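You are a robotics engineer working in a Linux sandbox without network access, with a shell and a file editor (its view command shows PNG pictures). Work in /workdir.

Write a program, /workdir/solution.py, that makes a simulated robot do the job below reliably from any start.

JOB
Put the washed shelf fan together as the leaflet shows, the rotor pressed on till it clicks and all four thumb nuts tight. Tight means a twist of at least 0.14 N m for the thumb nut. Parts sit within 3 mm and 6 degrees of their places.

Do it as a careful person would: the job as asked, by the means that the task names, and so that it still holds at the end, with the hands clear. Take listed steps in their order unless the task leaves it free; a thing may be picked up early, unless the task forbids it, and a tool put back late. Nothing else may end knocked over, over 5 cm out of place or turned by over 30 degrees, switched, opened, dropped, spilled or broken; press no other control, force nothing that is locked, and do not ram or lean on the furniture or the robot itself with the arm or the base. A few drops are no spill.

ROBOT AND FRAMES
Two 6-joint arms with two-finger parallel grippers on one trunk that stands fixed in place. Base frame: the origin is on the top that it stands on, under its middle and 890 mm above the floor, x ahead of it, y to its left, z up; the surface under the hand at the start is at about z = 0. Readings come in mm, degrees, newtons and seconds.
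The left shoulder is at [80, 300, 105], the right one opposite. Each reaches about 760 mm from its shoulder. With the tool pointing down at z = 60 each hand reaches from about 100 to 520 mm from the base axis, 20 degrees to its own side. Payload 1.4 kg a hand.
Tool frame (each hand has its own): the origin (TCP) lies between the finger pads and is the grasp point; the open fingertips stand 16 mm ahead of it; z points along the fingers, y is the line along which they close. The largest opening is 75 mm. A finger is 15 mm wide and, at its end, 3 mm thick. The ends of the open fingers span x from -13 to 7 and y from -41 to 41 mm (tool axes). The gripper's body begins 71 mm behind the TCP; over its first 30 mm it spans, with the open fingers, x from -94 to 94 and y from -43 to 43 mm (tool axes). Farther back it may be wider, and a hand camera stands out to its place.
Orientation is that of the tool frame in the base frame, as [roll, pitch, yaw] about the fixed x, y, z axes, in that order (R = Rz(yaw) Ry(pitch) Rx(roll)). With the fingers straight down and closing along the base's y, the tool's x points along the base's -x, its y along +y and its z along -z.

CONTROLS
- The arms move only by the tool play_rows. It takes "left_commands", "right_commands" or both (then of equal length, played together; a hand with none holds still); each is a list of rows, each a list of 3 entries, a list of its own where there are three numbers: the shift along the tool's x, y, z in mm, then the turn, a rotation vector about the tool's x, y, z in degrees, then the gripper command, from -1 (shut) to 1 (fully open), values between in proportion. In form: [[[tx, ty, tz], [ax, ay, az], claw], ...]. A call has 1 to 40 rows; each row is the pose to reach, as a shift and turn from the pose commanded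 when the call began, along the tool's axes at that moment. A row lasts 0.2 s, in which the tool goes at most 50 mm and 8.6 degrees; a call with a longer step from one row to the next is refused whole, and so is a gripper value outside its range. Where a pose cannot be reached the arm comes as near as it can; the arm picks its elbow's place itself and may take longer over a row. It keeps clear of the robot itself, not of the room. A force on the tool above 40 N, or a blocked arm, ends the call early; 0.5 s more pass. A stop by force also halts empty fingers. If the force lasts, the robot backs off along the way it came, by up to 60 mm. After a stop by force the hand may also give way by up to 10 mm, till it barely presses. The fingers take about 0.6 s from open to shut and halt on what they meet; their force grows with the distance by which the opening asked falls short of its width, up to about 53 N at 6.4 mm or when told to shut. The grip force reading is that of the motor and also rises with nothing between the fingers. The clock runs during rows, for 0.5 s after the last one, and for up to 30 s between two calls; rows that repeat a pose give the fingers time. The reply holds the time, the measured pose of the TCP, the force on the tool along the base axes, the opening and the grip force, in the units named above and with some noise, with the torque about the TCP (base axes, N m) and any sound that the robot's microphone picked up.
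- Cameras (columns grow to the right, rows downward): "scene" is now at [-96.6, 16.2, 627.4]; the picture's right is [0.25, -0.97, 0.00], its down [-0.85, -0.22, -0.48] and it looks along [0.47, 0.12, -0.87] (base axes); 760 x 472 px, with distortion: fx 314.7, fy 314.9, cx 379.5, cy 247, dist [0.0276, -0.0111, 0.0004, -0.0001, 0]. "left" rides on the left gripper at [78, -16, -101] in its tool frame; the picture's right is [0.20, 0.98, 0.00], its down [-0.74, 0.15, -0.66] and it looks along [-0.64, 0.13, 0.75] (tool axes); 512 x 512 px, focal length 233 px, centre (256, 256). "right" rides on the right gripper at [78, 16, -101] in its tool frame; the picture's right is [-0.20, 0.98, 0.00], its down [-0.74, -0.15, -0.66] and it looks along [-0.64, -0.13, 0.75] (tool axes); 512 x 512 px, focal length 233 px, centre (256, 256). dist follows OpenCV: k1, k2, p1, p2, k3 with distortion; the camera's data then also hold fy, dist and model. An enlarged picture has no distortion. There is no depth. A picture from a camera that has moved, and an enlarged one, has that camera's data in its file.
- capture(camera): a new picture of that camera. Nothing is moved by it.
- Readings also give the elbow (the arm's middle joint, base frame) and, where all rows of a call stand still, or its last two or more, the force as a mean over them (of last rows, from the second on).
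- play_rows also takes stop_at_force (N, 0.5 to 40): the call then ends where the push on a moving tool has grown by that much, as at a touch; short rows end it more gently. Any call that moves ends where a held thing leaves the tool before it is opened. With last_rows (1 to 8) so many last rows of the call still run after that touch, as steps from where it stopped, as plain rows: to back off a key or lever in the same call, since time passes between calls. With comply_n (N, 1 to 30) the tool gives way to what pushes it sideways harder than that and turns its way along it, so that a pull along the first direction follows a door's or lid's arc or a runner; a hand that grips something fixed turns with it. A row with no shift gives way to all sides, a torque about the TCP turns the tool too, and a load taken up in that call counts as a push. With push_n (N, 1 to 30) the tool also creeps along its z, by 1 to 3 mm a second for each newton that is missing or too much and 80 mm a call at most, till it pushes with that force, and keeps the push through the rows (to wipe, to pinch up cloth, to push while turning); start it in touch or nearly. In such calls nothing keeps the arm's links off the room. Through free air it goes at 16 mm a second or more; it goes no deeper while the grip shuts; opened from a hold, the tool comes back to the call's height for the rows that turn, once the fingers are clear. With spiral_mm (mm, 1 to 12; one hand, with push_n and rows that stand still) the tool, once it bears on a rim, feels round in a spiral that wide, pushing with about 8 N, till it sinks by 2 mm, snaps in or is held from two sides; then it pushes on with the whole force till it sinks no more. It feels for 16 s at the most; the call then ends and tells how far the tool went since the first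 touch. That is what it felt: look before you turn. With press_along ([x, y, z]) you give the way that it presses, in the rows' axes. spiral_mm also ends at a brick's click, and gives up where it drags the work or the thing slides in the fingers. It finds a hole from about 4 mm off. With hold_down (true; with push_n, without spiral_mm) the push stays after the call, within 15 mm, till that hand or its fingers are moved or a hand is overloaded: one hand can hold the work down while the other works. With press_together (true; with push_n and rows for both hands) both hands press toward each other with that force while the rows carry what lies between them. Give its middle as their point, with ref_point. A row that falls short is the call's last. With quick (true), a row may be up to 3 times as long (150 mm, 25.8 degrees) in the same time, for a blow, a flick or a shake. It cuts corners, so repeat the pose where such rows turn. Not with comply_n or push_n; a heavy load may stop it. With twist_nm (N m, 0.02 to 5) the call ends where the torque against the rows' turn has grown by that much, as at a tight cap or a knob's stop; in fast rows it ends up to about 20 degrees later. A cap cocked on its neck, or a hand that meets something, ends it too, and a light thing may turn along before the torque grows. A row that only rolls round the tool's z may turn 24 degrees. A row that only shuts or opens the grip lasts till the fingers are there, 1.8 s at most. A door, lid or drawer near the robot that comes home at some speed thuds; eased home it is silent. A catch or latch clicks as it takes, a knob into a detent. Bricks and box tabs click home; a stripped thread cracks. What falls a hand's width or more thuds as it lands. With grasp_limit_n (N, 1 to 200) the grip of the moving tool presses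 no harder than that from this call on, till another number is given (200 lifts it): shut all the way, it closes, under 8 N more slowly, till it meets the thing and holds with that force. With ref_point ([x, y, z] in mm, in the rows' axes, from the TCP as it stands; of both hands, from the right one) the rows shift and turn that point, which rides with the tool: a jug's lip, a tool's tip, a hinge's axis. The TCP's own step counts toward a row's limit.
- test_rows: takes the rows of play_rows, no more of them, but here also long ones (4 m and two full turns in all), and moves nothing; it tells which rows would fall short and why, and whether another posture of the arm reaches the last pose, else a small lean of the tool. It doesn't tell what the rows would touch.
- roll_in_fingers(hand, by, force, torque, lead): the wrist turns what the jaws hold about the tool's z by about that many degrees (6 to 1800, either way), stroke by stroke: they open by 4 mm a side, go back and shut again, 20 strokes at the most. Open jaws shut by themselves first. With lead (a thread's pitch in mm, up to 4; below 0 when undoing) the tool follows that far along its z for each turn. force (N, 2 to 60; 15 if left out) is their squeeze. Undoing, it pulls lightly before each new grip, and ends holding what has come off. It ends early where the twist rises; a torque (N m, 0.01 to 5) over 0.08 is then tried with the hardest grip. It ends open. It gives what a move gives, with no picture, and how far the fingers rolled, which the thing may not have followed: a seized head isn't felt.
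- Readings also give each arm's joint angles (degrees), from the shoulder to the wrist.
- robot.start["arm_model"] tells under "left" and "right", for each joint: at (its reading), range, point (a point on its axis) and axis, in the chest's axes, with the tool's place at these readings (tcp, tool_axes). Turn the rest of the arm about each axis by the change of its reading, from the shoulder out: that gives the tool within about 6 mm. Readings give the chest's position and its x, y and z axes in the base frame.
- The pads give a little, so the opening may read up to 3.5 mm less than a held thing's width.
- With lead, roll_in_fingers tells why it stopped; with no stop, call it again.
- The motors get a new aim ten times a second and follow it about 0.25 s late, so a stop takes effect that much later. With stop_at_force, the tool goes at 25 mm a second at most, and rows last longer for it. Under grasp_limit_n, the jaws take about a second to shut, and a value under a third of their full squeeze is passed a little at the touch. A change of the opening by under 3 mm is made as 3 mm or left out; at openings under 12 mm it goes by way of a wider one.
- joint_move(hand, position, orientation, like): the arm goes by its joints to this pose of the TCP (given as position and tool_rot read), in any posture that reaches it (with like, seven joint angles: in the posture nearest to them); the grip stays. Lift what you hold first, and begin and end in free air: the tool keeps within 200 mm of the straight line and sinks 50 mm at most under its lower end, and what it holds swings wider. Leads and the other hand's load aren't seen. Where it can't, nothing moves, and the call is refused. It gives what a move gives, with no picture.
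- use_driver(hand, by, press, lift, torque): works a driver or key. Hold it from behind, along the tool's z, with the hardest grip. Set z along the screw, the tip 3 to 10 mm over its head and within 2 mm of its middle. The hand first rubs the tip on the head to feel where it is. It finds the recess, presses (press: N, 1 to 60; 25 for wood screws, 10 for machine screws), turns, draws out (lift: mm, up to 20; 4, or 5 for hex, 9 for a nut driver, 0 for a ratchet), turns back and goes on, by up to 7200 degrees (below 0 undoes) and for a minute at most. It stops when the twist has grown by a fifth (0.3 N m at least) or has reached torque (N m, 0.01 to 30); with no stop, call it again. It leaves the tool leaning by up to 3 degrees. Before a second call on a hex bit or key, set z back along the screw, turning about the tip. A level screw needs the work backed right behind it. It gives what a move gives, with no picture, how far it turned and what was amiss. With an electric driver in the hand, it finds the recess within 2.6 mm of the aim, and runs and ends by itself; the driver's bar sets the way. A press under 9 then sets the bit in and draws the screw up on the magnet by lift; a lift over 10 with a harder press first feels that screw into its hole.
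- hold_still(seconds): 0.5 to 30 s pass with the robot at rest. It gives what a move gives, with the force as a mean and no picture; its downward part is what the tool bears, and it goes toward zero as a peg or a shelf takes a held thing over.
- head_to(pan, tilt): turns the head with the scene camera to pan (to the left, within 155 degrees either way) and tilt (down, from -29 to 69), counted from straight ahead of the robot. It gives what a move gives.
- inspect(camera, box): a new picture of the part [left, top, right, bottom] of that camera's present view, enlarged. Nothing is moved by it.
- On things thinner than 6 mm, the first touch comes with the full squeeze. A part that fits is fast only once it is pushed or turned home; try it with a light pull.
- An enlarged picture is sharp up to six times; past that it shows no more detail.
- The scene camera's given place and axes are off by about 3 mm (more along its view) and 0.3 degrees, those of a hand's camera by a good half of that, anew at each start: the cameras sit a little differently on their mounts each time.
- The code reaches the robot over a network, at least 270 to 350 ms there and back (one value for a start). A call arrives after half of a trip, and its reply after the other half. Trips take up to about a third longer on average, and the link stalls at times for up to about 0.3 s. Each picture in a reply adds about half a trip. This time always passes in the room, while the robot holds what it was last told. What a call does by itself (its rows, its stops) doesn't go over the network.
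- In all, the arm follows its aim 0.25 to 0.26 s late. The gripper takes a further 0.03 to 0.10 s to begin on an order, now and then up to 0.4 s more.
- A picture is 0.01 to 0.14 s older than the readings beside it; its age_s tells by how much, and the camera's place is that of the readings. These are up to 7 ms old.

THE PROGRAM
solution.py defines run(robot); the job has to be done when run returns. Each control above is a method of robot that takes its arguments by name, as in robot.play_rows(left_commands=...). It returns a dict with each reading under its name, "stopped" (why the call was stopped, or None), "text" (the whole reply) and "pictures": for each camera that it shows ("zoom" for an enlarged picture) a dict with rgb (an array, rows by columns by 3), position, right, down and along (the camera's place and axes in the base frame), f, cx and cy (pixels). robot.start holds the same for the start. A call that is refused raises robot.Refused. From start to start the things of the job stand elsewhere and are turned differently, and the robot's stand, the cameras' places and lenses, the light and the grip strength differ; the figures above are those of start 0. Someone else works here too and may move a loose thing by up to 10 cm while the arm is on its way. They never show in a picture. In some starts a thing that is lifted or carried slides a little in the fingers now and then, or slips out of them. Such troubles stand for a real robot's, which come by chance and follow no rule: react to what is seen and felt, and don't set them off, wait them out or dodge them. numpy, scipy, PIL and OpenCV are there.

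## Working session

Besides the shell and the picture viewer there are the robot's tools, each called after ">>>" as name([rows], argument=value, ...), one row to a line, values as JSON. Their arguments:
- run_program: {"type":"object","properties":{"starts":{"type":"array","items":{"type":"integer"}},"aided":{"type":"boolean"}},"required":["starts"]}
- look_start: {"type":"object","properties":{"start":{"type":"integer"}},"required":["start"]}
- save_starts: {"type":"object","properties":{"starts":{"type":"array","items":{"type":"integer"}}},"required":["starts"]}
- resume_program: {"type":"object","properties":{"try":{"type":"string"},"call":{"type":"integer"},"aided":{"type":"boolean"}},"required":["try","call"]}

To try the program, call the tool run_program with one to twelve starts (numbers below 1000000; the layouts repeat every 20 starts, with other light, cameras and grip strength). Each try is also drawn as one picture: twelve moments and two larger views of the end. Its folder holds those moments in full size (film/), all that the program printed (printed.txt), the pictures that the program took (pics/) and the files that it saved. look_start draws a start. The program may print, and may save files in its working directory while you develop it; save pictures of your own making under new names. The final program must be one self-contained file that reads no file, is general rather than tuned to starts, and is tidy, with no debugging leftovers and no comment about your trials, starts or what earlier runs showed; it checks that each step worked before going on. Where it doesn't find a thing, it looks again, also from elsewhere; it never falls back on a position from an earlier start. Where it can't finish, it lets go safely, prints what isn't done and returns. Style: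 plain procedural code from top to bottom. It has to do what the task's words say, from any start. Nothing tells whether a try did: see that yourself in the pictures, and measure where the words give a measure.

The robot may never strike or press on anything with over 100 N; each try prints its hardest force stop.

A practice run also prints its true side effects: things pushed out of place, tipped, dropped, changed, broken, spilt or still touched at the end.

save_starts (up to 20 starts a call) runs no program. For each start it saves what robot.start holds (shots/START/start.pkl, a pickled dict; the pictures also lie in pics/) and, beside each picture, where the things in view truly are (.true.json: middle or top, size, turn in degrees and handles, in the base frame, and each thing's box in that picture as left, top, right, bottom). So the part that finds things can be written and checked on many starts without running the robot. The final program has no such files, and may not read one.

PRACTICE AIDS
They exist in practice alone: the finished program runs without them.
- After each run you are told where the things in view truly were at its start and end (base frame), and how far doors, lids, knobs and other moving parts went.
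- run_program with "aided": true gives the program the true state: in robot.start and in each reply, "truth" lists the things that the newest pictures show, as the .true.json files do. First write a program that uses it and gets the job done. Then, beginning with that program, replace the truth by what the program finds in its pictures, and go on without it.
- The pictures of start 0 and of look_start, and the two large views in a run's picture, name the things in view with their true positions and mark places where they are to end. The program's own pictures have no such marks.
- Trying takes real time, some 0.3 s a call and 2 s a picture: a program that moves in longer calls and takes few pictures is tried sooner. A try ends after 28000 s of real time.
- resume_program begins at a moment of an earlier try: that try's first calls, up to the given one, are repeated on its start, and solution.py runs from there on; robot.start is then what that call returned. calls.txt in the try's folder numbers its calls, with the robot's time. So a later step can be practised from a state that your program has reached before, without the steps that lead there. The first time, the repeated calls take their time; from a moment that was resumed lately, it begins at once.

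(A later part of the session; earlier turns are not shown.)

```bash
cd /workdir/dev; cat p6_plan.py p7_survey.py
```

```text
# ---------------------------------------------------------------- choosing grasps and ways

BOARD = np.array([160, 260])
BOARD_TOP = 12.0
PINCH = np.array([0, 0, 11.0])
TIP_FLOOR = dict(rotor=21.5, filter=4.5, guard=6.0, nut=3.5)
GRIP_WIDTH = dict(rotor=40.5, filter=3.2, guard=29.5, nut=19.2)
OPENING = dict(rotor=60, filter=22, guard=48, nut=33)
SYMMETRY = dict(rotor=15, filter=90, guard=90, nut=15)
SEAT = dict(rotor=5.0, filter=38.0, guard=49.0, nut=51.0)
GATES = dict(rotor=(34, 22), filter=(64,), guard=(64,), nut=(64,))


def hand_points(opening):
    """Points on the hand's surface (tool frame), each with the room that it needs around it."""
    rows = []
    for back in (0, 5, 11, 18, 28, 40, 53, 66):
        thickness, far = max(2.6 + 0.18 * back, 0.41 * back - 4), -6 - 0.83 * back - 0.7 * max(0, back - 28)
        for x in np.linspace(far, 6, 2 + back // 14):
            rows += [[x, side * (opening / 2 + y), 16 - back, 1 + back / 12] for side in (-1, 1) for y in (0, thickness)]
    half = max(43, opening / 2 + 28)
    rows += [[x, y, z, 8] for x in (-94, -44, 6) for y in (-half, 0, half) for z in (-60, -101)]
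    rows += [[78, y, -101, 26] for y in (-16, 16)] + [[-44, 0, z, 45] for z in (-130, -170, -230)]
    return np.array(rows)


def box_distance(points, half, top):
    outside = np.concatenate([np.abs(points[..., :2]) - half, points[..., 2:] - top], -1)
    return np.linalg.norm(np.maximum(outside, 0), axis=-1) + np.minimum(outside.max(-1), 0)


def post_distance(points, radius, top):
    outside = np.stack([np.hypot(points[..., 0], points[..., 1]) - radius, points[..., 2] - top], -1)
    return np.linalg.norm(np.maximum(outside, 0), axis=-1) + np.minimum(outside.max(-1), 0)


def part_distance(kind, points):
    """How far points (in the part's frame) are from the part."""
    if kind == "housing":
        wall = np.maximum(box_distance(points, 60, 38), 56 - np.hypot(points[..., 0], points[..., 1]))
        return np.min([wall, box_distance(points, 69, 12)] + [post_distance(points - stud, 3, 64) for stud in studs()], 0)
    if kind == "guard":
        return np.minimum(box_distance(points, 61, 3.5), post_distance(points, 16, 17))
    if kind == "nut":
        return np.linalg.norm(points - Z * 8, axis=-1) - 13
    return box_distance(points, 61, 11) if kind == "filter" else post_distance(points, 55, 30)


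def leaflet_depth(points):
    """How far points (housing's frame) are behind the leaflet, which leans back from the board's far edge."""
    return (points[..., 0] - BOARD[0]) * 0.81 - (points[..., 2] + BOARD_TOP) * 0.59


def all_parts(job, but=None):
    return ([("housing", job.housing)] + [(kind, job.housing @ place) for kind, place in job.done]
            + [(part.kind, part.pose) for part in job.loose if part is not but])


def room_around(job, points, but=None):
    """How far each point is from the table, the board, the leaflet, the robot's mast and feet, and the parts."""
    local = apply(inv(job.housing), points)
    room = [points[..., 2], box_distance(local, BOARD, 0), post_distance(points + X * points[..., 2:] / 5, 55, 700),
            np.maximum(-leaflet_depth(local), np.abs(local[..., 1] - job.leaflet_y) - 215)]
    room += [post_distance(points - arm.points[0] * [1, 1, 0], 65, 150) for arm in job.arms]
    room += [part_distance(kind, apply(inv(pose), points)) for kind, pose in all_parts(job, but)]
    return np.min(room, 0)


def pose_costs(job, arm, poses, opening, rise, but=None):
    """How awkward each tool pose is, with the way straight up from it; inf where it won't do."""
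    poses = np.array(poses)
    costs = np.full(poses.shape[:-2], np.inf)
    usable = poses[..., 2, 2] < -0.55
    if usable.any():
        poses = poses[usable]
        q, reached = solve(arm, poses)
        above, reached_above = solve(arm, frame(Z * rise) @ poses, q)
        spare = np.minimum(joint_room(arm, q), joint_room(arm, above))
        cost = np.sum(np.maximum(0, 1 - spare / [20, 20, 40, 14, 30, 25]) ** 2, 1) * 4 + (q[:, 5] / 120) ** 2
        cost += np.maximum(0, np.linalg.norm(poses[:, :2, 3] - arm.points[0, :2], axis=1) / 130 - 3) ** 2
        good = reached & reached_above & (spare.min(1) > 1)
        hand = hand_points(opening)
        points = hand[:, :3] @ poses[good, :3, :3].transpose(0, 2, 1) + poses[good, None, :3, 3]
        room, sideways = ((room_around(job, points + Z * up, but) - hand[:, 3]).min(1) for up in (0, 8))
        cost[good] += np.where(room > 0, 5 * np.maximum(0, 1 - sideways / 8) ** 2, np.inf)
        costs[usable] = np.where(good, cost, np.inf)
    return costs


def grasp_pose(kind, yaw, lean):
    """The tool's pose in the part's frame: from above, leaning by lean. A nut can be taken from all round."""
    turn = down(yaw, lean)
    height = TIP_FLOOR[kind] + 5 * abs(np.cos(np.radians(lean))) + 6 * abs(np.sin(np.radians(lean)))
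    pinch = polar(-17 if kind == "filter" else 0, yaw, height if abs(lean) < 130 else 15.5 - height)
    return frame(pinch - turn @ PINCH, turn)


def grasp_table(kind, yaws, leans):
    return np.array([[grasp_pose(kind, yaw, lean) for lean in leans] for yaw in yaws])


def taking_costs(job, arm, part, grasps):
    """As pose_costs, with more for grasps in which the hand's camera can't see the part well."""
    poses = part.pose @ grasps
    pinches, eyes = (poses @ frame(PINCH))[..., None, :3, 3], (poses @ arm.mount)[..., None, :3, 3]
    sight = pinches + (eyes - pinches) * np.linspace(0.15, 1, 8)[:, None]
    poor = sum(np.linalg.norm(eyes[..., 0, :] - eye, axis=-1) < 50 for eye in arm.poor_views)
    return (pose_costs(job, arm, poses, OPENING[part.kind], 15, part)
            + 8 * (room_around(job, sight, part).min(-1) < 9) + 8 * poor)


def fitting_costs(job, arm, kind, spot, grasps):
    seat = job.housing @ frame(spot + Z * SEAT[kind])
    return pose_costs(job, arm, seat @ grasps, OPENING[kind], GATES[kind][0] + 6 - SEAT[kind])


def plan_direct(job, arm, part, spot):
    """The best grasp by which this arm takes the part straight to its seat."""
    kind = part.kind
    yaws = np.arange(0, 360, 90 if kind == "filter" else 15)
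    leans = np.arange(-6, 25 if kind == "nut" else 37, 6)
    grasps = grasp_table(kind, yaws, leans)
    taking = taking_costs(job, arm, part, grasps)
    fitting = fitting_costs(job, arm, kind, spot, grasps)
    alike = (yaws[:, None] - yaws) % SYMMETRY[kind] == 0
    costs = np.where(alike[..., None], taking[:, None] + fitting + (leans / 18) ** 2, np.inf)
    take_at, fit_at, lean = np.unravel_index(costs.argmin(), costs.shape)
    seat = job.housing @ frame(spot + Z * SEAT[kind], rot(Z * (yaws[fit_at] - yaws[take_at])))
    return SimpleNamespace(cost=costs.min(), arm=arm, part=part, grasp=grasps[take_at, lean], seat=seat, stand=None)


def free_places(job, kind):
    """Places on the board where a part of this kind can be put down."""
    grid = np.array([[x, y, 0] for x in (-130, -95, -30, 35, 95) for y in range(-195, 196, 65)])
    grid = grid[(np.abs(grid[:, :2]) < BOARD - 0.7 * RADIUS[kind]).all(1) & (np.abs(grid).max(1) > 90 + RADIUS[kind])]
    return [place for place in apply(job.housing, grid)
            if all(np.linalg.norm(place - part.pose[:3, 3]) > RADIUS[kind] + RADIUS[part.kind] + 20 for part in job.loose)]


def relay_grasps(kind):
    """A table of grasps; those in one column have the part's axis the same way in the hand. A nut can
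    also be taken by its two ends, and with the very tips of the fingers (the second half of the rows)."""
    if kind != "nut":
        return grasp_table(kind, range(0, 360, SYMMETRY[kind]), range(0, 37, 6)), 0
    yaws = range(0, 360, 10)
    by_ends = [[frame(Z * 7.5, rot(Z * yaw) @ rot(X * side)) @ frame(-PINCH) for side in (-90, 90)] for yaw in yaws]
    grasps = np.concatenate([grasp_table(kind, yaws, range(-180, 180, 6)), by_ends], 1)
    return np.concatenate([grasps, grasps @ frame(-Z * 2.5)]), np.repeat([0, 15], len(yaws))[:, None]


def plan_relays(job, kind, spot):
    """Ways to put a part down where it is easier to fit from. A nut that is taken at one lean and put
    down at another rolls over by a quarter turn: from its head to its side, from there to its collar."""
    places = np.array(free_places(job, kind))
    if not len(places):
        return []
    leans = np.arange(-30, 49, 6)
    upright = grasp_table(kind, range(0, 360, 30), leans)
    stands = np.array([frame(place) @ upright for place in places])
    tables = [pose_costs(job, arm, stands, OPENING[kind], 15) for arm in job.arms]
    leaning = np.where((leans >= -6) & (leans <= 24), (leans / 18) ** 2, np.inf)
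    to_fit = np.min([(table + fitting_costs(job, arm, kind, spot, upright).min(0) + leaning).min((1, 2))
                     for arm, table in zip(job.arms, tables)], 0)[:, None, None]
    back, ahead = np.min(tables, 0)[..., 0], np.min(tables, 0)[..., -2]
    to_stand_up = 20 + np.minimum(back, np.roll(ahead, 6, 1))
    to_roll_over = 40 + back.min(1)[:, None, None]
    grasps, penalty = relay_grasps(kind)
    plans = []
    for arm, table in zip(job.arms, tables):
        for part in (part for part in job.loose if part.kind == kind):
            taking = taking_costs(job, arm, part, grasps) + penalty + 40 * (part.pose @ grasps)[..., 2, 1] ** 2
            carrying = np.linalg.norm(places - part.pose[:3, 3], axis=1)[:, None, None] / 200
            for column in np.flatnonzero(np.isfinite(taking).any(0)):
                axes = upright[..., :3, :3] @ grasps[0, column, 2, :3]
                tilt = np.degrees(np.arccos(np.clip(axes[..., 2], -1, 1)))
                facing = np.round(heading(np.moveaxis(axes, -1, 0)) / 30).astype(int) % 12
                askew = np.abs(wrap(tilt, 90))
                costs = (table + carrying + np.select([tilt < 45, tilt < 135], [to_fit, to_stand_up[:, facing]], to_roll_over)
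                         + np.where(askew < (19 if kind == "nut" else 1), (askew / 10) ** 2, np.inf))
                row = taking[:, column].argmin()
                plans.append(SimpleNamespace(
                    cost=3 + taking[row, column] + costs.min(), arm=arm, part=part, grasp=grasps[row, column],
                    seat=None, stand=stands[np.unravel_index(costs.argmin(), costs.shape)]))
    return plans


def plan_move(job, kind, spot):
    """The next thing to do with a part of this kind: straight to its seat, or to a better place first."""
    plans = [plan_direct(job, arm, part, spot) for arm in job.arms for part in job.loose if part.kind == kind]
    if min(plan.cost for plan in plans) > 7:
        plans += plan_relays(job, kind, spot)
    best = min(plans, key=lambda plan: plan.cost)
    if np.isinf(best.cost):
        job.loose = [part for part in job.loose if part.kind != kind]
        raise Mishap(f"the {kind} lies where no hand can take it")
    return best


def plan_put_back(job, arm):
    """The tool's pose for putting the held part down as it lay before: at a free place, or where it was."""
    part = arm.held
    height = part.pose[2, 3] - ground(job, part.pose[:3, 3])
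    poses = [frame(place + Z * height, rot(Z * yaw) @ part.pose[:3, :3])
             for place in free_places(job, part.kind) for yaw in range(0, 360, 30)] + [part.pose]
    stands = np.array(poses) @ inv(part.in_hand)
    costs = pose_costs(job, arm, stands, OPENING[part.kind], 15)
    return stands[costs.argmin() if np.isfinite(costs.min()) else -1]


def plan_work(job, kind, spot):
    """The arm, and its poses, for work on a part that sits on the fan: a turning stroke in steps of
    5 degrees for a nut, else the one pose with the fingertips on the part's middle."""
    plans = []
    for arm in job.arms:
        place = apply(job.housing, spot + Z * SEAT[kind])
        azimuth = heading(place - arm.points[0])
        for lean in range(0, 25, 6):
            if kind == "nut":
                ways = [[shifted(grasp_pose(kind, azimuth + yaw, lean), place + Z * (3.6 + yaw / 130))
                         for yaw in range(half, -half - 1, -5)] for half in (100, 60)]
            else:
                ways = [[frame(place + Z * HEIGHT[kind], down(azimuth, lean)) @ frame(-Z * 16)]]
            for k, poses in enumerate(ways):
                plans.append((pose_costs(job, arm, poses, OPENING["nut"], 10).mean() + (lean / 9) ** 2 + 8 * k, arm, poses))
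    cost, arm, poses = min(plans, key=lambda plan: plan[0])
    if np.isinf(cost):
        raise Mishap("the fan is out of reach")
    return arm, poses


def load_points(arm):
    points = hand_points(arm.width)[:, :3]
    return points if arm.held is None else np.vstack([points, bounds(arm.held.kind, arm.held.in_hand)])


def raised(arm, pose, q):
    """The way straight up from pose till the hand and its load are above all that is on the board."""
    path, points = [], load_points(arm)
    for rise in range(15, 200, 15):
        if apply(forward(arm, q), points)[:, 2].min() > BOARD_TOP + 85:
            break
        q = within_reach(arm, shifted(pose, Z * rise), q)
        path.append(q)
    return path


def parking(swivel):
    return np.array([np.clip(swivel, -50, 55), -15, 65, 75, 90, 0])


def rise_path(arm):
    return [true_joints(arm)] + raised(arm, tool(arm), true_joints(arm))


def way_across(job, arm, start, goal):
    """A swing between two raised postures, drawn up and in as far as it takes to keep clear."""
    ways = []
    for part in (0, 0.15, 0.3, 0.6, 1):
        way = [start]
        for q in (start + (goal - start) / 4, goal + (start - goal) / 4):
            way += swing(arm, way[-1], q + part * (parking(q[0]) - q))
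        way += swing(arm, way[-1], goal)
        poses = kinematics(arm, way)[0]
        room = room_around(job, load_points(arm) @ poses[:, :3, :3].transpose(0, 2, 1) + poses[:, None, :3, 3]).min(1)
        ways.append((room.min(), way))
        if room.min() > min(25, room[0] - 2, room[-1] - 2):
            break
    return max(ways, key=lambda item: item[0])[1]


def travel(job, arm, goal):
    """Up, across and down to goal; the other arm is put out of the way first."""
    for other in job.arms:
        if other is not arm:
            park(other)
    q = within_reach(arm, goal, None)
    fall = ([q] + raised(arm, goal, q))[::-1]
    rise = [true_joints(arm)] + swing(arm, true_joints(arm), parking(fall[0][0])) if arm.parked else rise_path(arm)
    arm.parked = False
    follow(arm, rise[:-1] + way_across(job, arm, rise[-1], fall[0]) + fall[1:])


def park(arm):
    """Fold the arm up high, where it hides nothing and meets nothing."""
    if not arm.parked:
        path = rise_path(arm)
        path += swing(arm, path[-1], parking(path[-1][0]))
        follow(arm, path + swing(arm, path[-1], parking(0)))
        arm.parked = True


# ---------------------------------------------------------------- finding the things

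YAWS = dict(rotor=range(0, 52, 4), filter=range(0, 90, 5), guard=range(0, 90, 2))
NUT_MIDDLE = Z * 8


def past_board(job, point):
    """How far a point lies beyond the board's edge (below 0: inside), and the way out there."""
    local = apply(inv(job.housing), point)[:2]
    over = np.abs(local) - BOARD
    out = np.maximum(over, 0) if over.max() > 0 else np.eye(2)[over.argmax()]
    return over.max(), job.housing[:3, :3] @ unit(np.r_[out * np.sign(local), 0])


def ground(job, point):
    return BOARD_TOP * (past_board(job, point)[0] < 2)


def on_leaflet(job, view, point):
    """Whether the sight line to this point meets the leaflet, whose drawings look like the parts."""
    eye, end = apply(inv(job.housing), [view["pose"][:3, 3], point])
    before, behind = leaflet_depth(eye), leaflet_depth(end)
    crossing = eye + (end - eye) * min(1, before / (before - behind))
    return end[0] > BOARD[0] + 3 and abs(crossing[1] - job.leaflet_y) < 215


def find_leaflet(job, view):
    """Measure where along the board's far edge the leaflet stands, by its printed lines."""
    places, up = np.arange(-520, 520), np.arange(15, 75)[:, None]
    points = np.stack(np.broadcast_arrays(BOARD[0] + 0.59 * up, places, 0.81 * up - BOARD_TOP), -1)
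    pixels = project(view, apply(job.housing, points)).astype(np.float32)
    grey = cv2.remap(view["rgb"].mean(-1), pixels[..., 0], pixels[..., 1], cv2.INTER_LINEAR, borderMode=cv2.BORDER_REPLICATE)
    lines = cv2.morphologyEx(grey, cv2.MORPH_BLACKHAT, np.ones((7, 7))) > 0.2 * grey + 12
    printed = np.minimum(lines.sum(0), 1.0) - 0.4
    job.leaflet_y = places[np.convolve(printed, np.ones(405), "same").argmax()]


def nut_pose(middle, yaw, tilt):
    turn = rot(Z * yaw) @ rot(Y * tilt)
    return frame(middle - turn @ NUT_MIDDLE, turn)


def at_rest(job, kind, pose):
    """A pose measured with the arm, brought down or up to what the part lies on."""
    if kind != "nut":
        return shifted(pose, Z * max(0, ground(job, pose[:3, 3]) - pose[2, 3]))
    tilt, middle = 90 * round(angle(pose[:3, 2], Z) / 90), apply(pose, NUT_MIDDLE)
    floor = ground(job, middle) + 53 * (middle[2] > 50)
    return nut_pose(np.r_[middle[:2], floor + (10 if tilt == 90 else 7.5)], heading(pose[:3, 2]) * (tilt == 90), tilt)


def measure_nut(view, middle, radius, covers):
    """Fit a nut near this point in each way that it can lie: upright, upside down, on its side. The
    upright shape suits an upside-down nut fairly well too, so a collar that shows clearly decides."""
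    ways = [[nut_pose(middle, 0, 0)], [nut_pose(middle, 0, 180)], [nut_pose(middle, yaw, 90) for yaw in range(0, 360, 20)]]
    fits = [locate(view, [("nut", HERE)], guesses, radius, GRAIN["nut"], covers, (8, 8, 8, 3, 3, 1)) for guesses in ways]
    dbg("     nut shares", [round(f[1], 2) for f in fits])  #dbg
    return max(fits[int(fits[1][1] > 0.77):], key=lambda item: item[1])


def brass_spots(job, view):
    """Where brass of about a nut's size shows in a picture, the largest spot first."""
    red, green, blue = np.moveaxis(cv2.GaussianBlur(view["rgb"], (0, 0), 0.7), -1, 0)
    yellow = (green - blue) / (red + 25)
    brass = (yellow > max(0.12, np.percentile(yellow, 90)) + 0.08) & (red > 0.95 * green)
    brass = cv2.morphologyEx(brass.astype(np.uint8), cv2.MORPH_CLOSE, np.ones((7, 7)))
    _, _, stats, centres = cv2.connectedComponentsWithStats(brass)
    spots = []
    for (_, _, width, height, area), pixel in zip(stats[1:], centres[1:]):
        point = on_level(view, pixel, BOARD_TOP + 8)
        size = (np.linalg.norm(point - view["pose"][:3, 3]) / view["f"]) ** 2 * area
        if 30 < size < 1500 and past_board(job, point)[0] < 220 and not on_leaflet(job, view, point):
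            spots.append((size, point))
    return [point for _, point in sorted(spots, key=lambda item: -item[0])[:9]]


def missing(job, kind):
    count = sum(part.kind == kind for part in job.loose) + sum(k == kind for k, _ in job.done)
    return (4 if kind == "nut" else 1) - count


def find_nuts(job, view, close_up):
    for point in brass_spots(job, view):
        known = [part.pose for part in job.loose if part.kind == "nut"] + [job.housing @ p for k, p in job.done if k == "nut"]
        pixel = project(view, point)
        apart = [np.linalg.norm(on_level(view, pixel, middle[2]) - middle) for middle in (apply(p, NUT_MIDDLE) for p in known)]
        if missing(job, "nut") == 0 or min(apart, default=99) < 16:
            continue
        floor = ground(job, point)
        on_top = apply(inv(job.housing), on_level(view, pixel, BOARD_TOP + 61))
        if np.abs(on_top[:2]).max() < 60:
            if "guard" not in dict(job.done):
                continue
            floor = BOARD_TOP + 53
        point = on_level(view, pixel, floor + 8)
        near = close_up(bounds("nut", frame(point), 20))
        pose, share = measure_nut(near, point, 10, fan_covers(job))
        if share > 0.6:
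            middle = apply(pose, NUT_MIDDLE)
            resting = on_level(near, project(near, middle), floor + 10 - 2.5 * abs(pose[2, 2]))
            job.loose.append(SimpleNamespace(kind="nut", pose=shifted(pose, resting - middle)))


def likely_places(view, targets, middle, yaws):
    """The places, best first, where the outlines show anywhere around middle."""
    grid = sorted(((x, y) for x in range(-220, 221, 110) for y in range(-330, 331, 110)), key=np.linalg.norm)
    guesses = [frame(middle + [x, y, 0], rot(Z * yaw)) for x, y in grid for yaw in yaws]
    places = []
    for pose in search(view, targets, guesses, 60, 2.5, keep=200):
        if all(np.linalg.norm(pose[:3, 3] - other) > 40 for other in places):
            places.append(pose[:3, 3])
    return places


def resting_poses(job, view, kind, point):
    """The ways in which a large part that shows at this point can lie: flat, or over the board's edge."""
    over, out = past_board(job, point)
    ways = [(BOARD_TOP, 0)] * int(over < 12) + [(BOARD_TOP - 3, 12)] * int(-15 < over < 85) + [(0, 0)] * int(over > 40)
    return [turned(frame(on_level(view, project(view, point), z), rot(np.cross(Z, out) * tilt)), YAWS[kind]) for z, tilt in ways]


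def find_part(job, view, close_up, kind):
    others = [part.pose[:3, 3] for part in job.loose if part.kind != "nut"] + [job.housing[:3, 3]]
    places = [point for point in likely_places(view, [(kind, HERE)], job.housing[:3, 3], YAWS[kind][::len(YAWS[kind]) // 6])
              if min(np.linalg.norm(point - others, axis=1)) > 85 and not on_leaflet(job, view, point)]
    for point in places[:3]:
        near = close_up(bounds(kind, frame(point), 20))
        fits = [locate(near, [(kind, HERE)], guesses, 18, GRAIN[kind], fan_covers(job), (10, 10, 2, 4, 4, 10))
                for guesses in resting_poses(job, near, kind, point)]
        dbg("     ", kind, "shares", [round(f[1], 2) for f in fits])  #dbg
        pose, share = max(fits, key=lambda item: item[1])
        if share > 0.5:
            job.loose.append(SimpleNamespace(kind=kind, pose=pose))
            return


def find_housing(job, view, close_up):
    targets = [("housing", HERE), ("nest", HERE)]
    for point in likely_places(view, targets, np.array([330, 0, BOARD_TOP]), (-12, 0, 12))[:2]:
        near = close_up(bounds("housing", frame(point), 10))
        pose, share = locate(near, targets, turned(frame(point), range(-18, 19, 6)), 18, slack=(10, 10, 0.01, 0.01, 0.01, 10))
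        if share > 0.5:
            job.housing = fit(near, targets[:1], pose, (1.5, 1, 0.7), (1.5, 1.5, 0.01, 0.01, 0.01, 1))[0]
            return


def outlooks(job):
    """Pictures of the work place, each with a function that enlarges a part of it: first from the
    head, turned several ways, then from the hands."""
    for arm in job.arms:
        park(arm)
    for pan in (0, 25, -25):
        job.robot.head_to(pan=pan, tilt=58)
        lens = make_view(job.robot.capture(camera="scene")["pictures"]["scene"])

        def close_up(points):
            return make_view(job.robot.inspect(camera="scene", box=zoom_box(lens, points, 1 / 6))["pictures"]["zoom"])

        for middle in (0, -250, 250) if pan == 0 else (pan * 10,):
            yield close_up([[x, middle + side * y, 0] for x, y in ((90, 330), (560, 400)) for side in (-1, 1)]), close_up
    for arm in job.arms if job.housing is not None else ():
        side = np.sign(arm.points[0][1])
        for x, y in ((40, 40), (-130, 40), (0, 220), (-130, 220)):
            place = apply(job.housing, [x, side * y, 170])
            travel(job, arm, frame(place, down(heading(place - arm.points[0]))))
            yield look(arm, bounds("housing", frame(place * [1, 1, 0]), 400)), lambda points: look(arm, points)


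def survey(job, kinds):
    """Look for the housing and for the parts of these kinds, as far as their places aren't known."""
    for view, close_up in outlooks(job):
        if job.housing is None:
            find_housing(job, view, close_up)
            if job.housing is None:
                continue
            find_leaflet(job, view)
        for kind in kinds:
            if missing(job, kind):
                find_nuts(job, view, close_up) if kind == "nut" else find_part(job, view, close_up, kind)
        dbg("   survey", [(p.kind, p.pose[:3, 3].round(), round(angle(p.pose[:3, 2], Z))) for p in job.loose])  #dbg
        if not any(missing(job, kind) for kind in kinds):
            break
    if job.housing is None:
        raise Mishap("the fan's housing is not to be seen")
```

```bash
cd /workdir/dev; cat p8_hand.py p9_run.py; cat devlog.py data.py dbg.py
```

```text
# ---------------------------------------------------------------- taking and fitting a part

TIGHT = 0.14


def get_bearings(job, arm):
    """An arm's first sight of the fan, from high enough for its readings to be well off."""
    toward = unit((job.housing[:3, 3] - arm.points[0]) * [1, 1, 0])
    for back, height, lean in ((10, 125, 15), (50, 150, 5), (0, 110, 25)):
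        if not arm.anchored:
            travel(job, arm, frame(job.housing[:3, 3] + Z * height - toward * back, down(heading(toward), lean)))
            arm.anchored = anchor(job, arm, 35)
    if not arm.anchored:
        raise Mishap(f"the {arm.hand} hand's camera doesn't find the fan")


def forget(job, part):
    job.loose = [other for other in job.loose if other is not part]


def see_part(job, arm, part, radius):
    """Measure a lying part's pose with the hand's camera; of a nut, also which way it lies."""
    kind = part.kind
    view = look(arm, bounds(kind, part.pose, radius))
    covers = own_covers(arm) + fan_covers(job)
    if kind == "nut":
        pose, share = measure_nut(view, apply(part.pose, NUT_MIDDLE), radius, covers)
    else:
        guesses = turned(part.pose, range(-6, 7, 2) if radius > 10 else [0])
        pose, share = locate(view, [(kind, HERE)], guesses, radius, GRAIN[kind], covers, (10, 10, 6, 4, 4, 5))
    if share < 0.56:
        forget(job, part)
        arm.poor_views.append(view["pose"][:3, 3])
        raise Mishap(f"the {kind} isn't where it was")
    part.pose = pose


def check_held(arm):
    part = arm.held
    by_ends = abs(part.in_hand[1, 2]) > 0.7
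    if abs(arm.width - (14 if by_ends else GRIP_WIDTH[part.kind])) > 2.2 or not see_held(arm):
        raise Mishap(f"the {part.kind} isn't properly in the fingers")


def take(job, arm, part, grasp):
    """Pick the part up by this grasp. False if it turns out to lie so that the grasp has to be chosen anew."""
    kind, planned = part.kind, part.pose
    set_claw(arm, OPENING[kind])
    travel(job, arm, shifted(planned @ grasp, Z * 40))
    for radius, height, within in ((20, 17, 1.5), (6, 0, 1.0), (4, None, None)):
        see_part(job, arm, part, radius)
        change = untwist(inv(planned) @ part.pose)
        if np.linalg.norm(change[:3]) > 20 or np.linalg.norm(change[3:]) > 12:
            part.pose = at_rest(job, kind, part.pose)
            lift(arm, 20)
            return False
        if within:
            settle(arm, shifted(part.pose @ grasp, Z * height), within, 3)
    dbg("   grasp error", untwist(inv(part.pose @ grasp) @ tool(arm)))  #dbg
    grip(arm, 0)
    forget(job, part)
    part.in_hand = inv(tool(arm)) @ part.pose
    part.pose = at_rest(job, kind, part.pose)
    arm.held = part
    lift(arm, 25)
    check_held(arm)
    dbg("   held", arm.width, untwist(part.in_hand @ grasp))  #dbg
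    return True


def let_go(arm, kind):
    grip(arm, OPENING[kind])
    arm.held = None
    lift(arm, 20)


def put_down(job, arm, stand):
    """Set the held part down with the tool in this pose, by touch."""
    part = arm.held
    travel(job, arm, shifted(stand, Z * 16))
    touch_down(arm, stand, range(-4, 21, 4))
    part.pose = at_rest(job, part.kind, tool(arm) @ part.in_hand)
    job.loose.append(part)
    let_go(arm, part.kind)


def above_gate(job, seat, gate, by):
    return shifted(seat, Z * (job.housing[2, 3] + gate + by - seat[2, 3]))


def sight_seat(job, arm, kind, seat, grasp):
    """Sight the fan with the empty hand, posed as it will be with the part that then hides it."""
    goal = above_gate(job, seat, GATES[kind][0], 12) @ grasp
    set_claw(arm, OPENING[kind])
    travel(job, arm, shifted(goal, Z * 10))
    anchor(job, arm, 15)
    move(arm, goal)
    if not anchor(job, arm, 6):
        raise Mishap("the hand's camera doesn't find the fan")


def held_height(job, arm):
    return (tool(arm) @ arm.held.in_hand)[2, 3] - job.housing[2, 3]


def feel_through(job, arm, seat, gate, radius):
    """Let the held part down past a narrow place; where it catches, raise it and try a little to each side."""
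    over = above_gate(job, seat, gate, 3) @ inv(arm.held.in_hand)
    settle(arm, over, 0.8, 5)
    aside = np.zeros(3)
    for turn in range(7):
        top = shifted(over, aside)
        up = straight(arm, tool(arm), shifted(tool(arm), Z * (top[2, 3] - tool(arm)[2, 3])), true_joints(arm), 3) * (turn > 0)
        follow(arm, up + straight(arm, top, shifted(top, -Z * 10), true_joints(arm), 2.5), free=False)
        off = (tool(arm) @ arm.held.in_hand)[:3, 3] - seat[:3, 3]
        dbg("   gate", gate, aside[:2], off[:2], round(held_height(job, arm), 1), arm.force)  #dbg
        if held_height(job, arm) < gate - 3.2:
            return np.hypot(*off[:2]) < 5.5
        first = heading(-off) if turn == 0 else first
        aside = polar(radius, first + (0, 60, -60, 120, -120, 180, 0)[turn])
    return False


def fit_held(job, arm, seat):
    """Bring the held part onto its seat and let go of it. A nut goes as far as its thread begins."""
    part = arm.held
    kind = part.kind
    travel(job, arm, above_gate(job, seat, GATES[kind][0], 22) @ inv(part.in_hand))
    for radius in (1.8, 3.2, 2.2):
        if kind == "nut":
            anchor(job, arm, 18)
            move(arm, above_gate(job, seat, GATES[kind][0], 12) @ inv(part.in_hand))
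            anchor(job, arm, 4)
        check_held(arm)
        if np.isinf(pose_costs(job, arm, [shifted(seat, Z * 4) @ inv(part.in_hand)], OPENING[kind], 5)[0]):
            raise Mishap(f"the {kind} has slid too far in the fingers")
        if all(feel_through(job, arm, seat, gate, radius) for gate in GATES[kind]):
            break
        ease_off(arm)
        lift(arm, GATES[kind][0] + 14 - held_height(job, arm))
    else:
        raise Mishap(f"the {kind} won't go on")
    rest = shifted(seat, Z * (5.5 if kind == "nut" else 0))
    move(arm, shifted(rest, Z * 1.5) @ inv(part.in_hand), 4, free=False)
    touch_down(arm, rest @ inv(part.in_hand), (3, 7))
    dbg("   rests", untwist(inv(rest) @ tool(arm) @ part.in_hand))  #dbg
    if held_height(job, arm) > rest[2, 3] - job.housing[2, 3] + 4:
        raise Mishap(f"the {kind} doesn't go down to its seat")
    let_go(arm, kind)


def set_part(job, kind, spot):
    """Bring a part of this kind to its seat, by way of other places where that is needed."""
    for _ in range(7):
        if missing(job, kind):
            survey(job, [kind])
        if not any(part.kind == kind for part in job.loose):
            raise Mishap(f"the {kind} is not to be seen")
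        plan = plan_move(job, kind, spot)
        arm = plan.arm
        dbg("PLAN", kind, arm.hand, round(plan.cost, 1), plan.part.pose[:3, 3], "direct" if plan.stand is None else plan.stand[:3, 3])  #dbg
        get_bearings(job, arm)
        if plan.stand is None and kind != "nut":
            sight_seat(job, arm, kind, plan.seat, plan.grasp)
        if not take(job, arm, plan.part, plan.grasp):
            continue
        if plan.stand is None:
            return fit_held(job, arm, plan.seat)
        put_down(job, arm, plan.stand)
    raise Mishap(f"the {kind} can't be brought into a good position")


def seen_height(job, arm, kind, spot):
    """How high a part sits on the fan, as the hand's camera sees it; None if it isn't there or sits askew."""
    place = frame(spot + Z * (SEAT[kind] + (3 if kind == "nut" else 0)))
    if not anchor(job, arm, 12, [(kind, place)]):
        return None
    view = look(arm, bounds(kind, job.housing @ place, 8))
    guesses = turned(job.housing @ place, YAWS[kind] if kind == "rotor" else [0])
    pose, share = locate(view, [(kind, HERE)], guesses, 6, GRAIN[kind], own_covers(arm) + fan_covers(job), (4, 4, 4, 3, 3, 3))
    inside = NUT_MIDDLE if kind == "nut" else Z * 5
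    eye, middle = apply(inv(job.housing), [view["pose"][:3, 3], apply(pose, inside)]) - spot
    ray = middle - eye
    nearest = eye - ray * (eye[:2] @ ray[:2]) / (ray[:2] @ ray[:2])
    dbg("   seen", kind, round(share, 2), nearest - inside, middle - inside, round(angle(pose[:3, 2], Z), 1))  #dbg
    if share < 0.5 or np.hypot(*nearest[:2]) > 3 or angle(pose[:3, 2], Z) > 6:
        return None
    return middle[2] - inside[2]


def is_seated(job, kind, spot):
    """Go above the part's seat, ready to work on it, and see whether it is there."""
    arm, poses = plan_work(job, kind, spot)
    get_bearings(job, arm)
    set_claw(arm, OPENING["nut"])
    travel(job, arm, shifted(poses[0], Z * (45 if kind == "rotor" else 32)))
    height = seen_height(job, arm, kind, spot)
    return height is not None and -3.5 < height - SEAT[kind] < (11 if kind == "nut" else 3.5)


def clicked(job):
    return any(sound in arm.heard for arm in job.arms for sound in ("snap", "click"))


def press_rotor(job, spot):
    """Press on the hub with the fingertips, harder and harder till it clicks."""
    arm, (pose,) = plan_work(job, "rotor", spot)
    set_claw(arm, 18)
    settle(arm, shifted(pose, Z * 7), 1.5, 3)
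    for depth in range(0, 100, 7):
        if clicked(job) or arm.force[2] > 33:
            break
        sink(arm, pose, depth, 7)
        dbg("   press", depth, untwist(inv(pose) @ tool(arm)), arm.force, arm.heard)  #dbg
    move(arm, shifted(pose, Z * 15))
    if not clicked(job):
        raise Mishap("the rotor hasn't clicked")


def twist_nut(arm, path):
    """Take hold of the nut and turn it along path. Returns whether the turn was cut short because
    the fingers slid round it; their limited grip keeps the twist from harming the thread."""
    slid = False
    try:
        follow(arm, path, False, 0, grasp_limit_n=55, quick=True)
    except Mishap as stop:
        slid = "held thing" in str(stop)
        if not slid:
            raise
    if abs(arm.width - GRIP_WIDTH["nut"]) > 2.5:
        raise Mishap("the nut isn't between the fingers")
    return slid


def tighten_nut(job, spot):
    """Spin the nut down stroke by stroke, till two strokes in a row end with well over the twist needed."""
    arm, poses = plan_work(job, "nut", spot)
    settle(arm, poses[0], 1.5, 2)
    drift, twists, resists = np.zeros(3), [0], False
    for _ in range(26):
        path = solve(arm, [shifted(pose, drift * k / (len(poses) - 1)) for k, pose in enumerate(poses)])[0]
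        slid = twist_nut(arm, path[:13:2] if resists else path[::4])
        twists = [twists[-1], arm.torque[2]]
        reached = np.abs(path[:, 5] - true_joints(arm)[5]).argmin()
        dbg("   stroke", resists, slid, reached * 5, apply(inv(job.housing) @ tool(arm), PINCH) - spot, drift, arm.force, arm.torque[2].round(2), arm.width, arm.lag[5].round(2))  #dbg
        if min(twists) > TIGHT + 0.03 and np.mean(twists) > TIGHT + 0.08:
            break
        if not (resists or slid):
            drift += 0.7 * (tool(arm) - forward(arm, path[-1]))[:3, 3] * [1, 1, 0]
        resists = slid or twists[-1] > TIGHT + 0.03
        follow(arm, list(path[reached::-4]) + [path[0]], opening=OPENING["nut"], quick=True)
    else:
        raise Mishap("the nut doesn't get tight")
    grip(arm, OPENING["nut"])
    lift(arm, 30)
    height = seen_height(job, arm, "nut", spot)
    if height is None or height > SEAT["nut"] + 3:
        raise Mishap("the nut isn't down on the guard")


# ---------------------------------------------------------------- the job


def free_hands(job):
    """Put down what a hand still holds, and draw the fingers up from whatever they stand around."""
    for arm in job.arms:
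        if arm.parked:
            continue
        ease_off(arm)
        if arm.held and arm.width > 1.5:
            put_down(job, arm, plan_put_back(job, arm))
            continue
        arm.held = None
        if arm.claw == -1:
            grip(arm, arm.width + 14)
        lift(arm, 20)


def do_step(job, kind, spot, again):
    if again:
        free_hands(job)
    if job.housing is None:
        survey(job, ["filter", "rotor", "guard", "nut"])
    if not (again and is_seated(job, kind, spot)):
        set_part(job, kind, spot)
        if not is_seated(job, kind, spot):
            raise Mishap(f"the {kind} doesn't sit in its place")
    if kind == "rotor":
        press_rotor(job, spot)
    if kind == "nut":
        tighten_nut(job, spot)
    job.done.append((kind, frame(spot + Z * SEAT[kind])))


def run(robot):
    job = SimpleNamespace(robot=robot, arms=[make_arm(robot, hand) for hand in ("left", "right")],
                          housing=None, leaflet_y=0, loose=[], done=[])
    for arm in job.arms:
        find_mount(arm, arm.first_view)
    steps = [(kind, np.zeros(3)) for kind in ("rotor", "filter", "guard")] + [("nut", studs()[k]) for k in (0, 3, 1, 2)]
    for kind, spot in steps:
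        for attempt in range(6):
            try:
                do_step(job, kind, spot, attempt > 0)
                dbg("DONE", kind)  #dbg
                break
            except (Mishap, robot.Refused) as trouble:
                print(f"Trouble with the {kind}: {trouble}.")
                dbg("MISHAP", kind, trouble)  #dbg
        else:
            break
    for ending in (lambda: free_hands(job), lambda: park(job.arms[0]), lambda: park(job.arms[1])):
        try:
            ending()
        except (Mishap, robot.Refused) as trouble:
            print(f"Trouble in clearing the hands: {trouble}.")
    left = [kind for kind, _ in steps[len(job.done):]]
    print("Not done: " + ", ".join(left) + "." if left else "The fan is put together.")
"""wraps lib.locate / robot calls to keep overlays and a compact log"""
import lib, numpy as np, os, cv2, pickle, time
from dbg import draw
from PIL import Image
np.set_printoptions(precision=1,suppress=True,linewidth=220)
LOG=open('log.txt','a'); NOW=[0,0.]; JOB=[None]; SPY=[None]
def dbg(*a):
    print(f'{NOW[0]:4d} {NOW[1]:6.1f}',*a,file=LOG,flush=True)
    if a and a[0]=='DONE' and JOB[0] is not None: ckpt(JOB[0],SPY[0],str(len(JOB[0].done)))
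lib.dbg=dbg
N=[0]; _locate=lib.locate
def locate(view,targets,guesses,radius,grain=1.5,covers=(),*a,**k):
    pose,share=_locate(view,targets,guesses,radius,grain,covers,*a,**k)
    N[0]+=1; os.makedirs('fits',exist_ok=True)
    name='+'.join(sorted({t[0][:3] for t in targets}))
    d=lib.untwist(lib.inv(guesses[len(guesses)//2])@pose)
    Image.fromarray(draw(view,[(t,pose@p) for t,p in targets],text=f'{N[0]} {name} {share:.2f}',covers=covers)).save(f'fits/{N[0]:03d}.jpg',quality=85)
    dbg(f'      fit {N[0]} {name} {share:.2f}',d)
    return pose,share
lib.locate=locate
_step=lib.do_step
def do_step(job,*a): JOB[0]=job; return _step(job,*a)
lib.do_step=do_step
class Spy:
    def __init__(s,r): s.r=r; s.start=r.start; s.Refused=r.Refused; s.n=0; SPY[0]=s
    def __getattr__(s,name):
        f=getattr(s.r,name)
        def g(**k):
            out=f(**k); s.n+=1; NOW[:]=s.n,out.get('clock',NOW[1]) or NOW[1]
            known=('stops so far','stopped in row','clock','left_','right_','chest','head pan','left joints allow','right joints allow')
            extra=[l for l in out['text'].split('\n') if not l.startswith(known) and 'times; it has' not in l and l!='taken']
            if extra or (out['stopped'] and 'torque grew' not in out['stopped']): dbg(f'   [{name}]',out['stopped'],extra)
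            return out
        return g

def ckpt(job,robot,name):
    for a in job.arms: a.robot=None
    job.robot=None
    open(f'ck_{name}.pkl','wb').write(pickle.dumps(job)); 
    for a in job.arms: a.robot=robot
    job.robot=robot
    print('CKPT',name,'call',robot.n,file=LOG,flush=True)
def restore(run,name,robot):
    import glob
    job=pickle.load(open(glob.glob(f'/workdir/runs/{run}*/ck_{name}.pkl')[0],'rb'))
    for a in job.arms: a.robot=robot
    job.robot=robot
    return job
"""offline picture sets rebuilt from run folders"""
import lib, glob, json, re, pickle, numpy as np
from lib import *
from PIL import Image
def picture(f):
    c=json.load(open(f)); c['rgb']=np.array(Image.open(f[:-4]+'png').convert('RGB')); return make_view(c)
def events(runs=('019','024')):
    """yields (start, call, kind, arm, view-loader, info)"""
    for d in sorted(sum((glob.glob(f'/workdir/runs/{r}_start*') for r in runs),[])):
        cks=sorted(glob.glob(d+'/ck_*.pkl'))
        if not cks: continue
        job=pickle.load(open(cks[0],'rb'))
        calls=[int(l.split()[0]) for l in open(d+'/calls.txt') if 'inspect' in l]
        files=dict(zip(calls,sorted(glob.glob(d+'/pics/*zoom.json'))))
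        lines=[l for l in open(d+'/log.txt') if not l.startswith('CKPT')]
        bias={'left':np.zeros(6),'right':np.zeros(6)}; hand='left'; done=[]; seen=set(); taking=False
        for i,l in enumerate(lines):
            w=l.split(); c=int(w[0])
            if w[2]=='PLAN': hand=w[4]; taking=w[3]=='nut'
            if w[2] in('grasp','MISHAP'): taking=False
            if w[2]=='DONE': done=done+[(w[3],frame((studs()[(0,3,1,2)[len(done)-3]] if w[3]=='nut' else 0*Z)+Z*SEAT[w[3]]))]
            if w[2]=='anchor': bias[w[3]]=np.array(re.search(r'bias \[(.*)\]',l)[1].split(),float)
            if w[2]!='fit' or c in seen or c not in files: continue
            meta=json.load(open(files[c]))
            if meta['position'][2]>500: continue
            h=hand
            if 'hou' in w[4]:
                nx=lines[i+1].split()
                if nx[2]=='anchor': h=nx[3]
                kind='anchor'
            elif w[4]=='nut' and taking: kind='nut'
            else: continue
            seen.add(c); arm=job.arms[h=='right']
            def load(f=files[c],arm=arm,b=bias[h]):
                v=picture(f); q=solve(arm,v['pose']@inv(arm.given_mount))[0][0]; T=forward(arm,q+b); v['pose']=T@arm.mount; return v,T,q
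            yield SimpleNamespace(start=d.split('start')[1],call=c,n=int(w[3]),kind=kind,arm=arm,load=load,job=job,done=done,name=w[4],share=float(w[5]),line=l)
from lib import *
import json,pickle,glob
from PIL import Image
import sys; sys.path.insert(0,'/workdir')
from mont import mont
np.set_printoptions(precision=2,suppress=True,linewidth=200)
def load(f):
    d=json.load(open(f[:-4]+'.json')); d={k:(np.array(v) if isinstance(v,list) else v) for k,v in d.items()}
    d['rgb']=np.array(Image.open(f).convert('RGB')); return d
def draw(view,items,k=1,text=None,covers=()):
    im=cv2.resize(view['rgb'].astype(np.uint8),None,fx=k,fy=k,interpolation=cv2.INTER_CUBIC)
    cols=[(255,0,0),(0,255,0),(255,0,255),(0,255,255),(255,128,0)]
    for i,(kind,pose) in enumerate(items):
        rows=outline(view,kind,pose,covers)
        for u in project(view,apply(pose,rows[:,:3])):
            cv2.circle(im,tuple((((u+.5)*k-.5)*16).astype(int)),16,cols[i%5],-1,cv2.LINE_AA,4)
    if text: cv2.putText(im,text,(4,16),0,.5,(255,255,0),1,cv2.LINE_AA)
    return im
I4=np.eye(4)
```

```bash
cd /workdir/dev; cat t23.py | head -60; echo ------; cat t24.py | head -60; echo -----; cat t25.py | head -60; nproc; free -g
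```

```text
import lib, glob, json, re, pickle, numpy as np
from lib import *
np.set_printoptions(precision=1,suppress=True,linewidth=200)
seqs=[]
for d in sorted(glob.glob('/workdir/runs/019_start*')):
    job=pickle.load(open(sorted(glob.glob(d+'/ck_*.pkl'))[0],'rb')) if glob.glob(d+'/ck_*.pkl') else None
    if job is None: continue
    calls=[int(l.split()[0]) for l in open(d+'/calls.txt') if 'inspect' in l]
    files=dict(zip(calls,sorted(glob.glob(d+'/pics/*zoom.json'))))
    for arm in job.arms:
        seq=[]
        for l in open(d+'/log.txt'):
            m=re.match(r'\s*(\d+)\s+\S+\s+anchor '+arm.hand+r'.*bias \[(.*)\]',l)
            if m:
                c=json.load(open(files[int(m[1])])); b=np.array(m[2].split(),float)
                cam=frame(c['position'],Rotation.from_matrix(np.column_stack([c['right'],c['down'],c['along']])).as_matrix())
                q=solve(arm,cam@inv(arm.given_mount))[0][0]
                seq.append((q,forward(arm,q+b),b))
        if seq: seqs.append((d[-2:],arm,seq))
def err(a,b): return np.r_[a[:3,3]-b[:3,3],rotvec(a@inv(b))]
def evaluate(p0,p1,tilt,yaw,keep=None):
    out=[];til=[]
    for name,arm,seq in seqs:
        b=np.zeros(6); P=np.eye(6)*p0**2; last=None
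        for q,T,_ in seq:
            if last is not None and np.abs(q-last).max()>10: out.append(err(T,forward(arm,q+b)))
            b0=b.copy(); R=np.diag([.05,.05,.05,tilt,tilt,yaw])**2
            for _ in range(4):
                F,J=kinematics(arm,q+b); J=J[0]
                K=P@J.T@np.linalg.inv(J@P@J.T+R)
                b=b0+K@(err(T,F[0])+J@(b-b0))
            til.append(np.linalg.norm(err(T,forward(arm,q+b))[3:5]))
            P=np.eye(6)*p1**2+((np.eye(6)-K@J)@P if keep else 0); last=q
    e=np.array(out); n=np.linalg.norm(e[:,:3],axis=1)
    print(p0,p1,tilt,yaw,keep,'n',len(n),'pos rms %.2f max %.1f'%(np.sqrt((n**2).mean()),n.max()),'rot',np.sqrt((e[:,3:]**2).mean(0)).round(2),'tilt resid %.2f max %.2f'%(np.mean(til),max(til)))
evaluate(4,4,.001,.001)
for p1 in (.1,.3):
  for tilt in (.2,.5,1):
    for keep in (0,1): evaluate(3,p1,tilt,.15,keep)
for name,arm,seq in seqs: print(name,arm.hand,np.mean([s[2] for s in seq],0),np.std([s[2] for s in seq],0))
------
import lib, glob, json, re, pickle, numpy as np
from lib import *
from PIL import Image
np.set_printoptions(precision=2,suppress=True,linewidth=200)
old=lib.nut_edges
def new(eye):
    r=old(eye); r[r[:,15]==DARK,15]=ANY; return r
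for d in sorted(glob.glob('/workdir/runs/019_start*')):
    cks=sorted(glob.glob(d+'/ck_*.pkl'))
    if len(cks)<3: continue
    job=pickle.load(open(cks[2],'rb'))
    calls=[int(l.split()[0]) for l in open(d+'/calls.txt') if 'inspect' in l]
    files=dict(zip(calls,sorted(glob.glob(d+'/pics/*zoom.json'))))
    on=False; seen=set()
    for l in open(d+'/log.txt'):
        if 'PLAN nut' in l: on=True; hand=l.split()[4]
        if 'grasp error' in l or 'MISHAP' in l: on=False
        m=re.match(r'\s*(\d+)\s+\S+\s+fit \d+ nut',l)
        if on and m and m[1] not in seen:
            seen.add(m[1]); f=files[int(m[1])]; c=json.load(open(f)); c['rgb']=np.array(Image.open(f[:-4]+'png').convert('RGB'))
            v=make_view(c); arm=job.arms[hand=='right']
            T=v['pose']@inv(arm.given_mount); v['pose']=T@arm.mount
            tip=apply(T,PINCH); p=on_level(v,(256,256),0); e=v['pose'][:3,3]; ray=p-e
            mid=e+ray*((tip-e)[:2]@ray[:2])/(ray[:2]@ray[:2])
            out=[]
            for fn in (old,new):
                lib.EDGES['nut']=fn
                ways = [[nut_pose(mid, 0, 0)], [nut_pose(mid, 0, 180)], [nut_pose(mid, yaw, 90) for yaw in range(0, 360, 20)]]
                out.append([locate(v,[('nut',HERE)],g,12,.6,[(hand_solid(33),T)],(8,8,8,3,3,1))[1] for g in (ways if fn is old else ways[:1])])
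            print(d[-2:],m[1],np.array(out[0]),'%.2f'%out[1][0],end=' | ' if len(seen)%3 else '\n')
    print()
-----
from data import *
from dbg import draw
np.set_printoptions(precision=2,suppress=True,linewidth=200)
E=[e for e in events() if e.kind=='anchor' and e.name=='hou+nes']
print(len(E))
res=[]
for e in E[::2]:
    v,T,q=e.load(); cov=[(hand_solid(50),T)]+[(HIDES[k],e.job.housing@p) for k,p in e.done]
    P,s=locate(v,[('housing',HERE),('nest',HERE)],[e.job.housing],30,covers=cov,slack=(10,10,10,3,3,3))
    P,s=fit(v,[('housing',HERE)],P,(1.5,1,.7),(1.5,1.5,1,.4,.4,1),cov)
    r=[]
    for n in (66.5,67.5,68,68.5,69,69.5):
        lib.D['n']=n
        N,sn=fit(v,[('nest',HERE)],P,(2.5,1.5,1,.7),(1.5,1.5,.01,.01,.01,1),cov); r.append(sn)
    lib.D['n']=68.9
    N,sn=fit(v,[('nest',HERE)],P,(2.5,1.5,1,.7),(1.5,1.5,.01,.01,.01,1),cov)
    print(e.start,e.call,'%.2f'%s,np.array(r),untwist(inv(P)@N)[[0,1,5]])
    if len(res)<2 and e.start in('62','70'): res.append(draw(v,[('housing',P),('nest',N)],text=e.start,covers=cov))
Image.fromarray(np.hstack(res)).save('/workdir/pics/m.png')
2
               total        used        free      shared  buff/cache   available
Mem:               3           0           3           0           0           3
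Swap:              0           0           0
```

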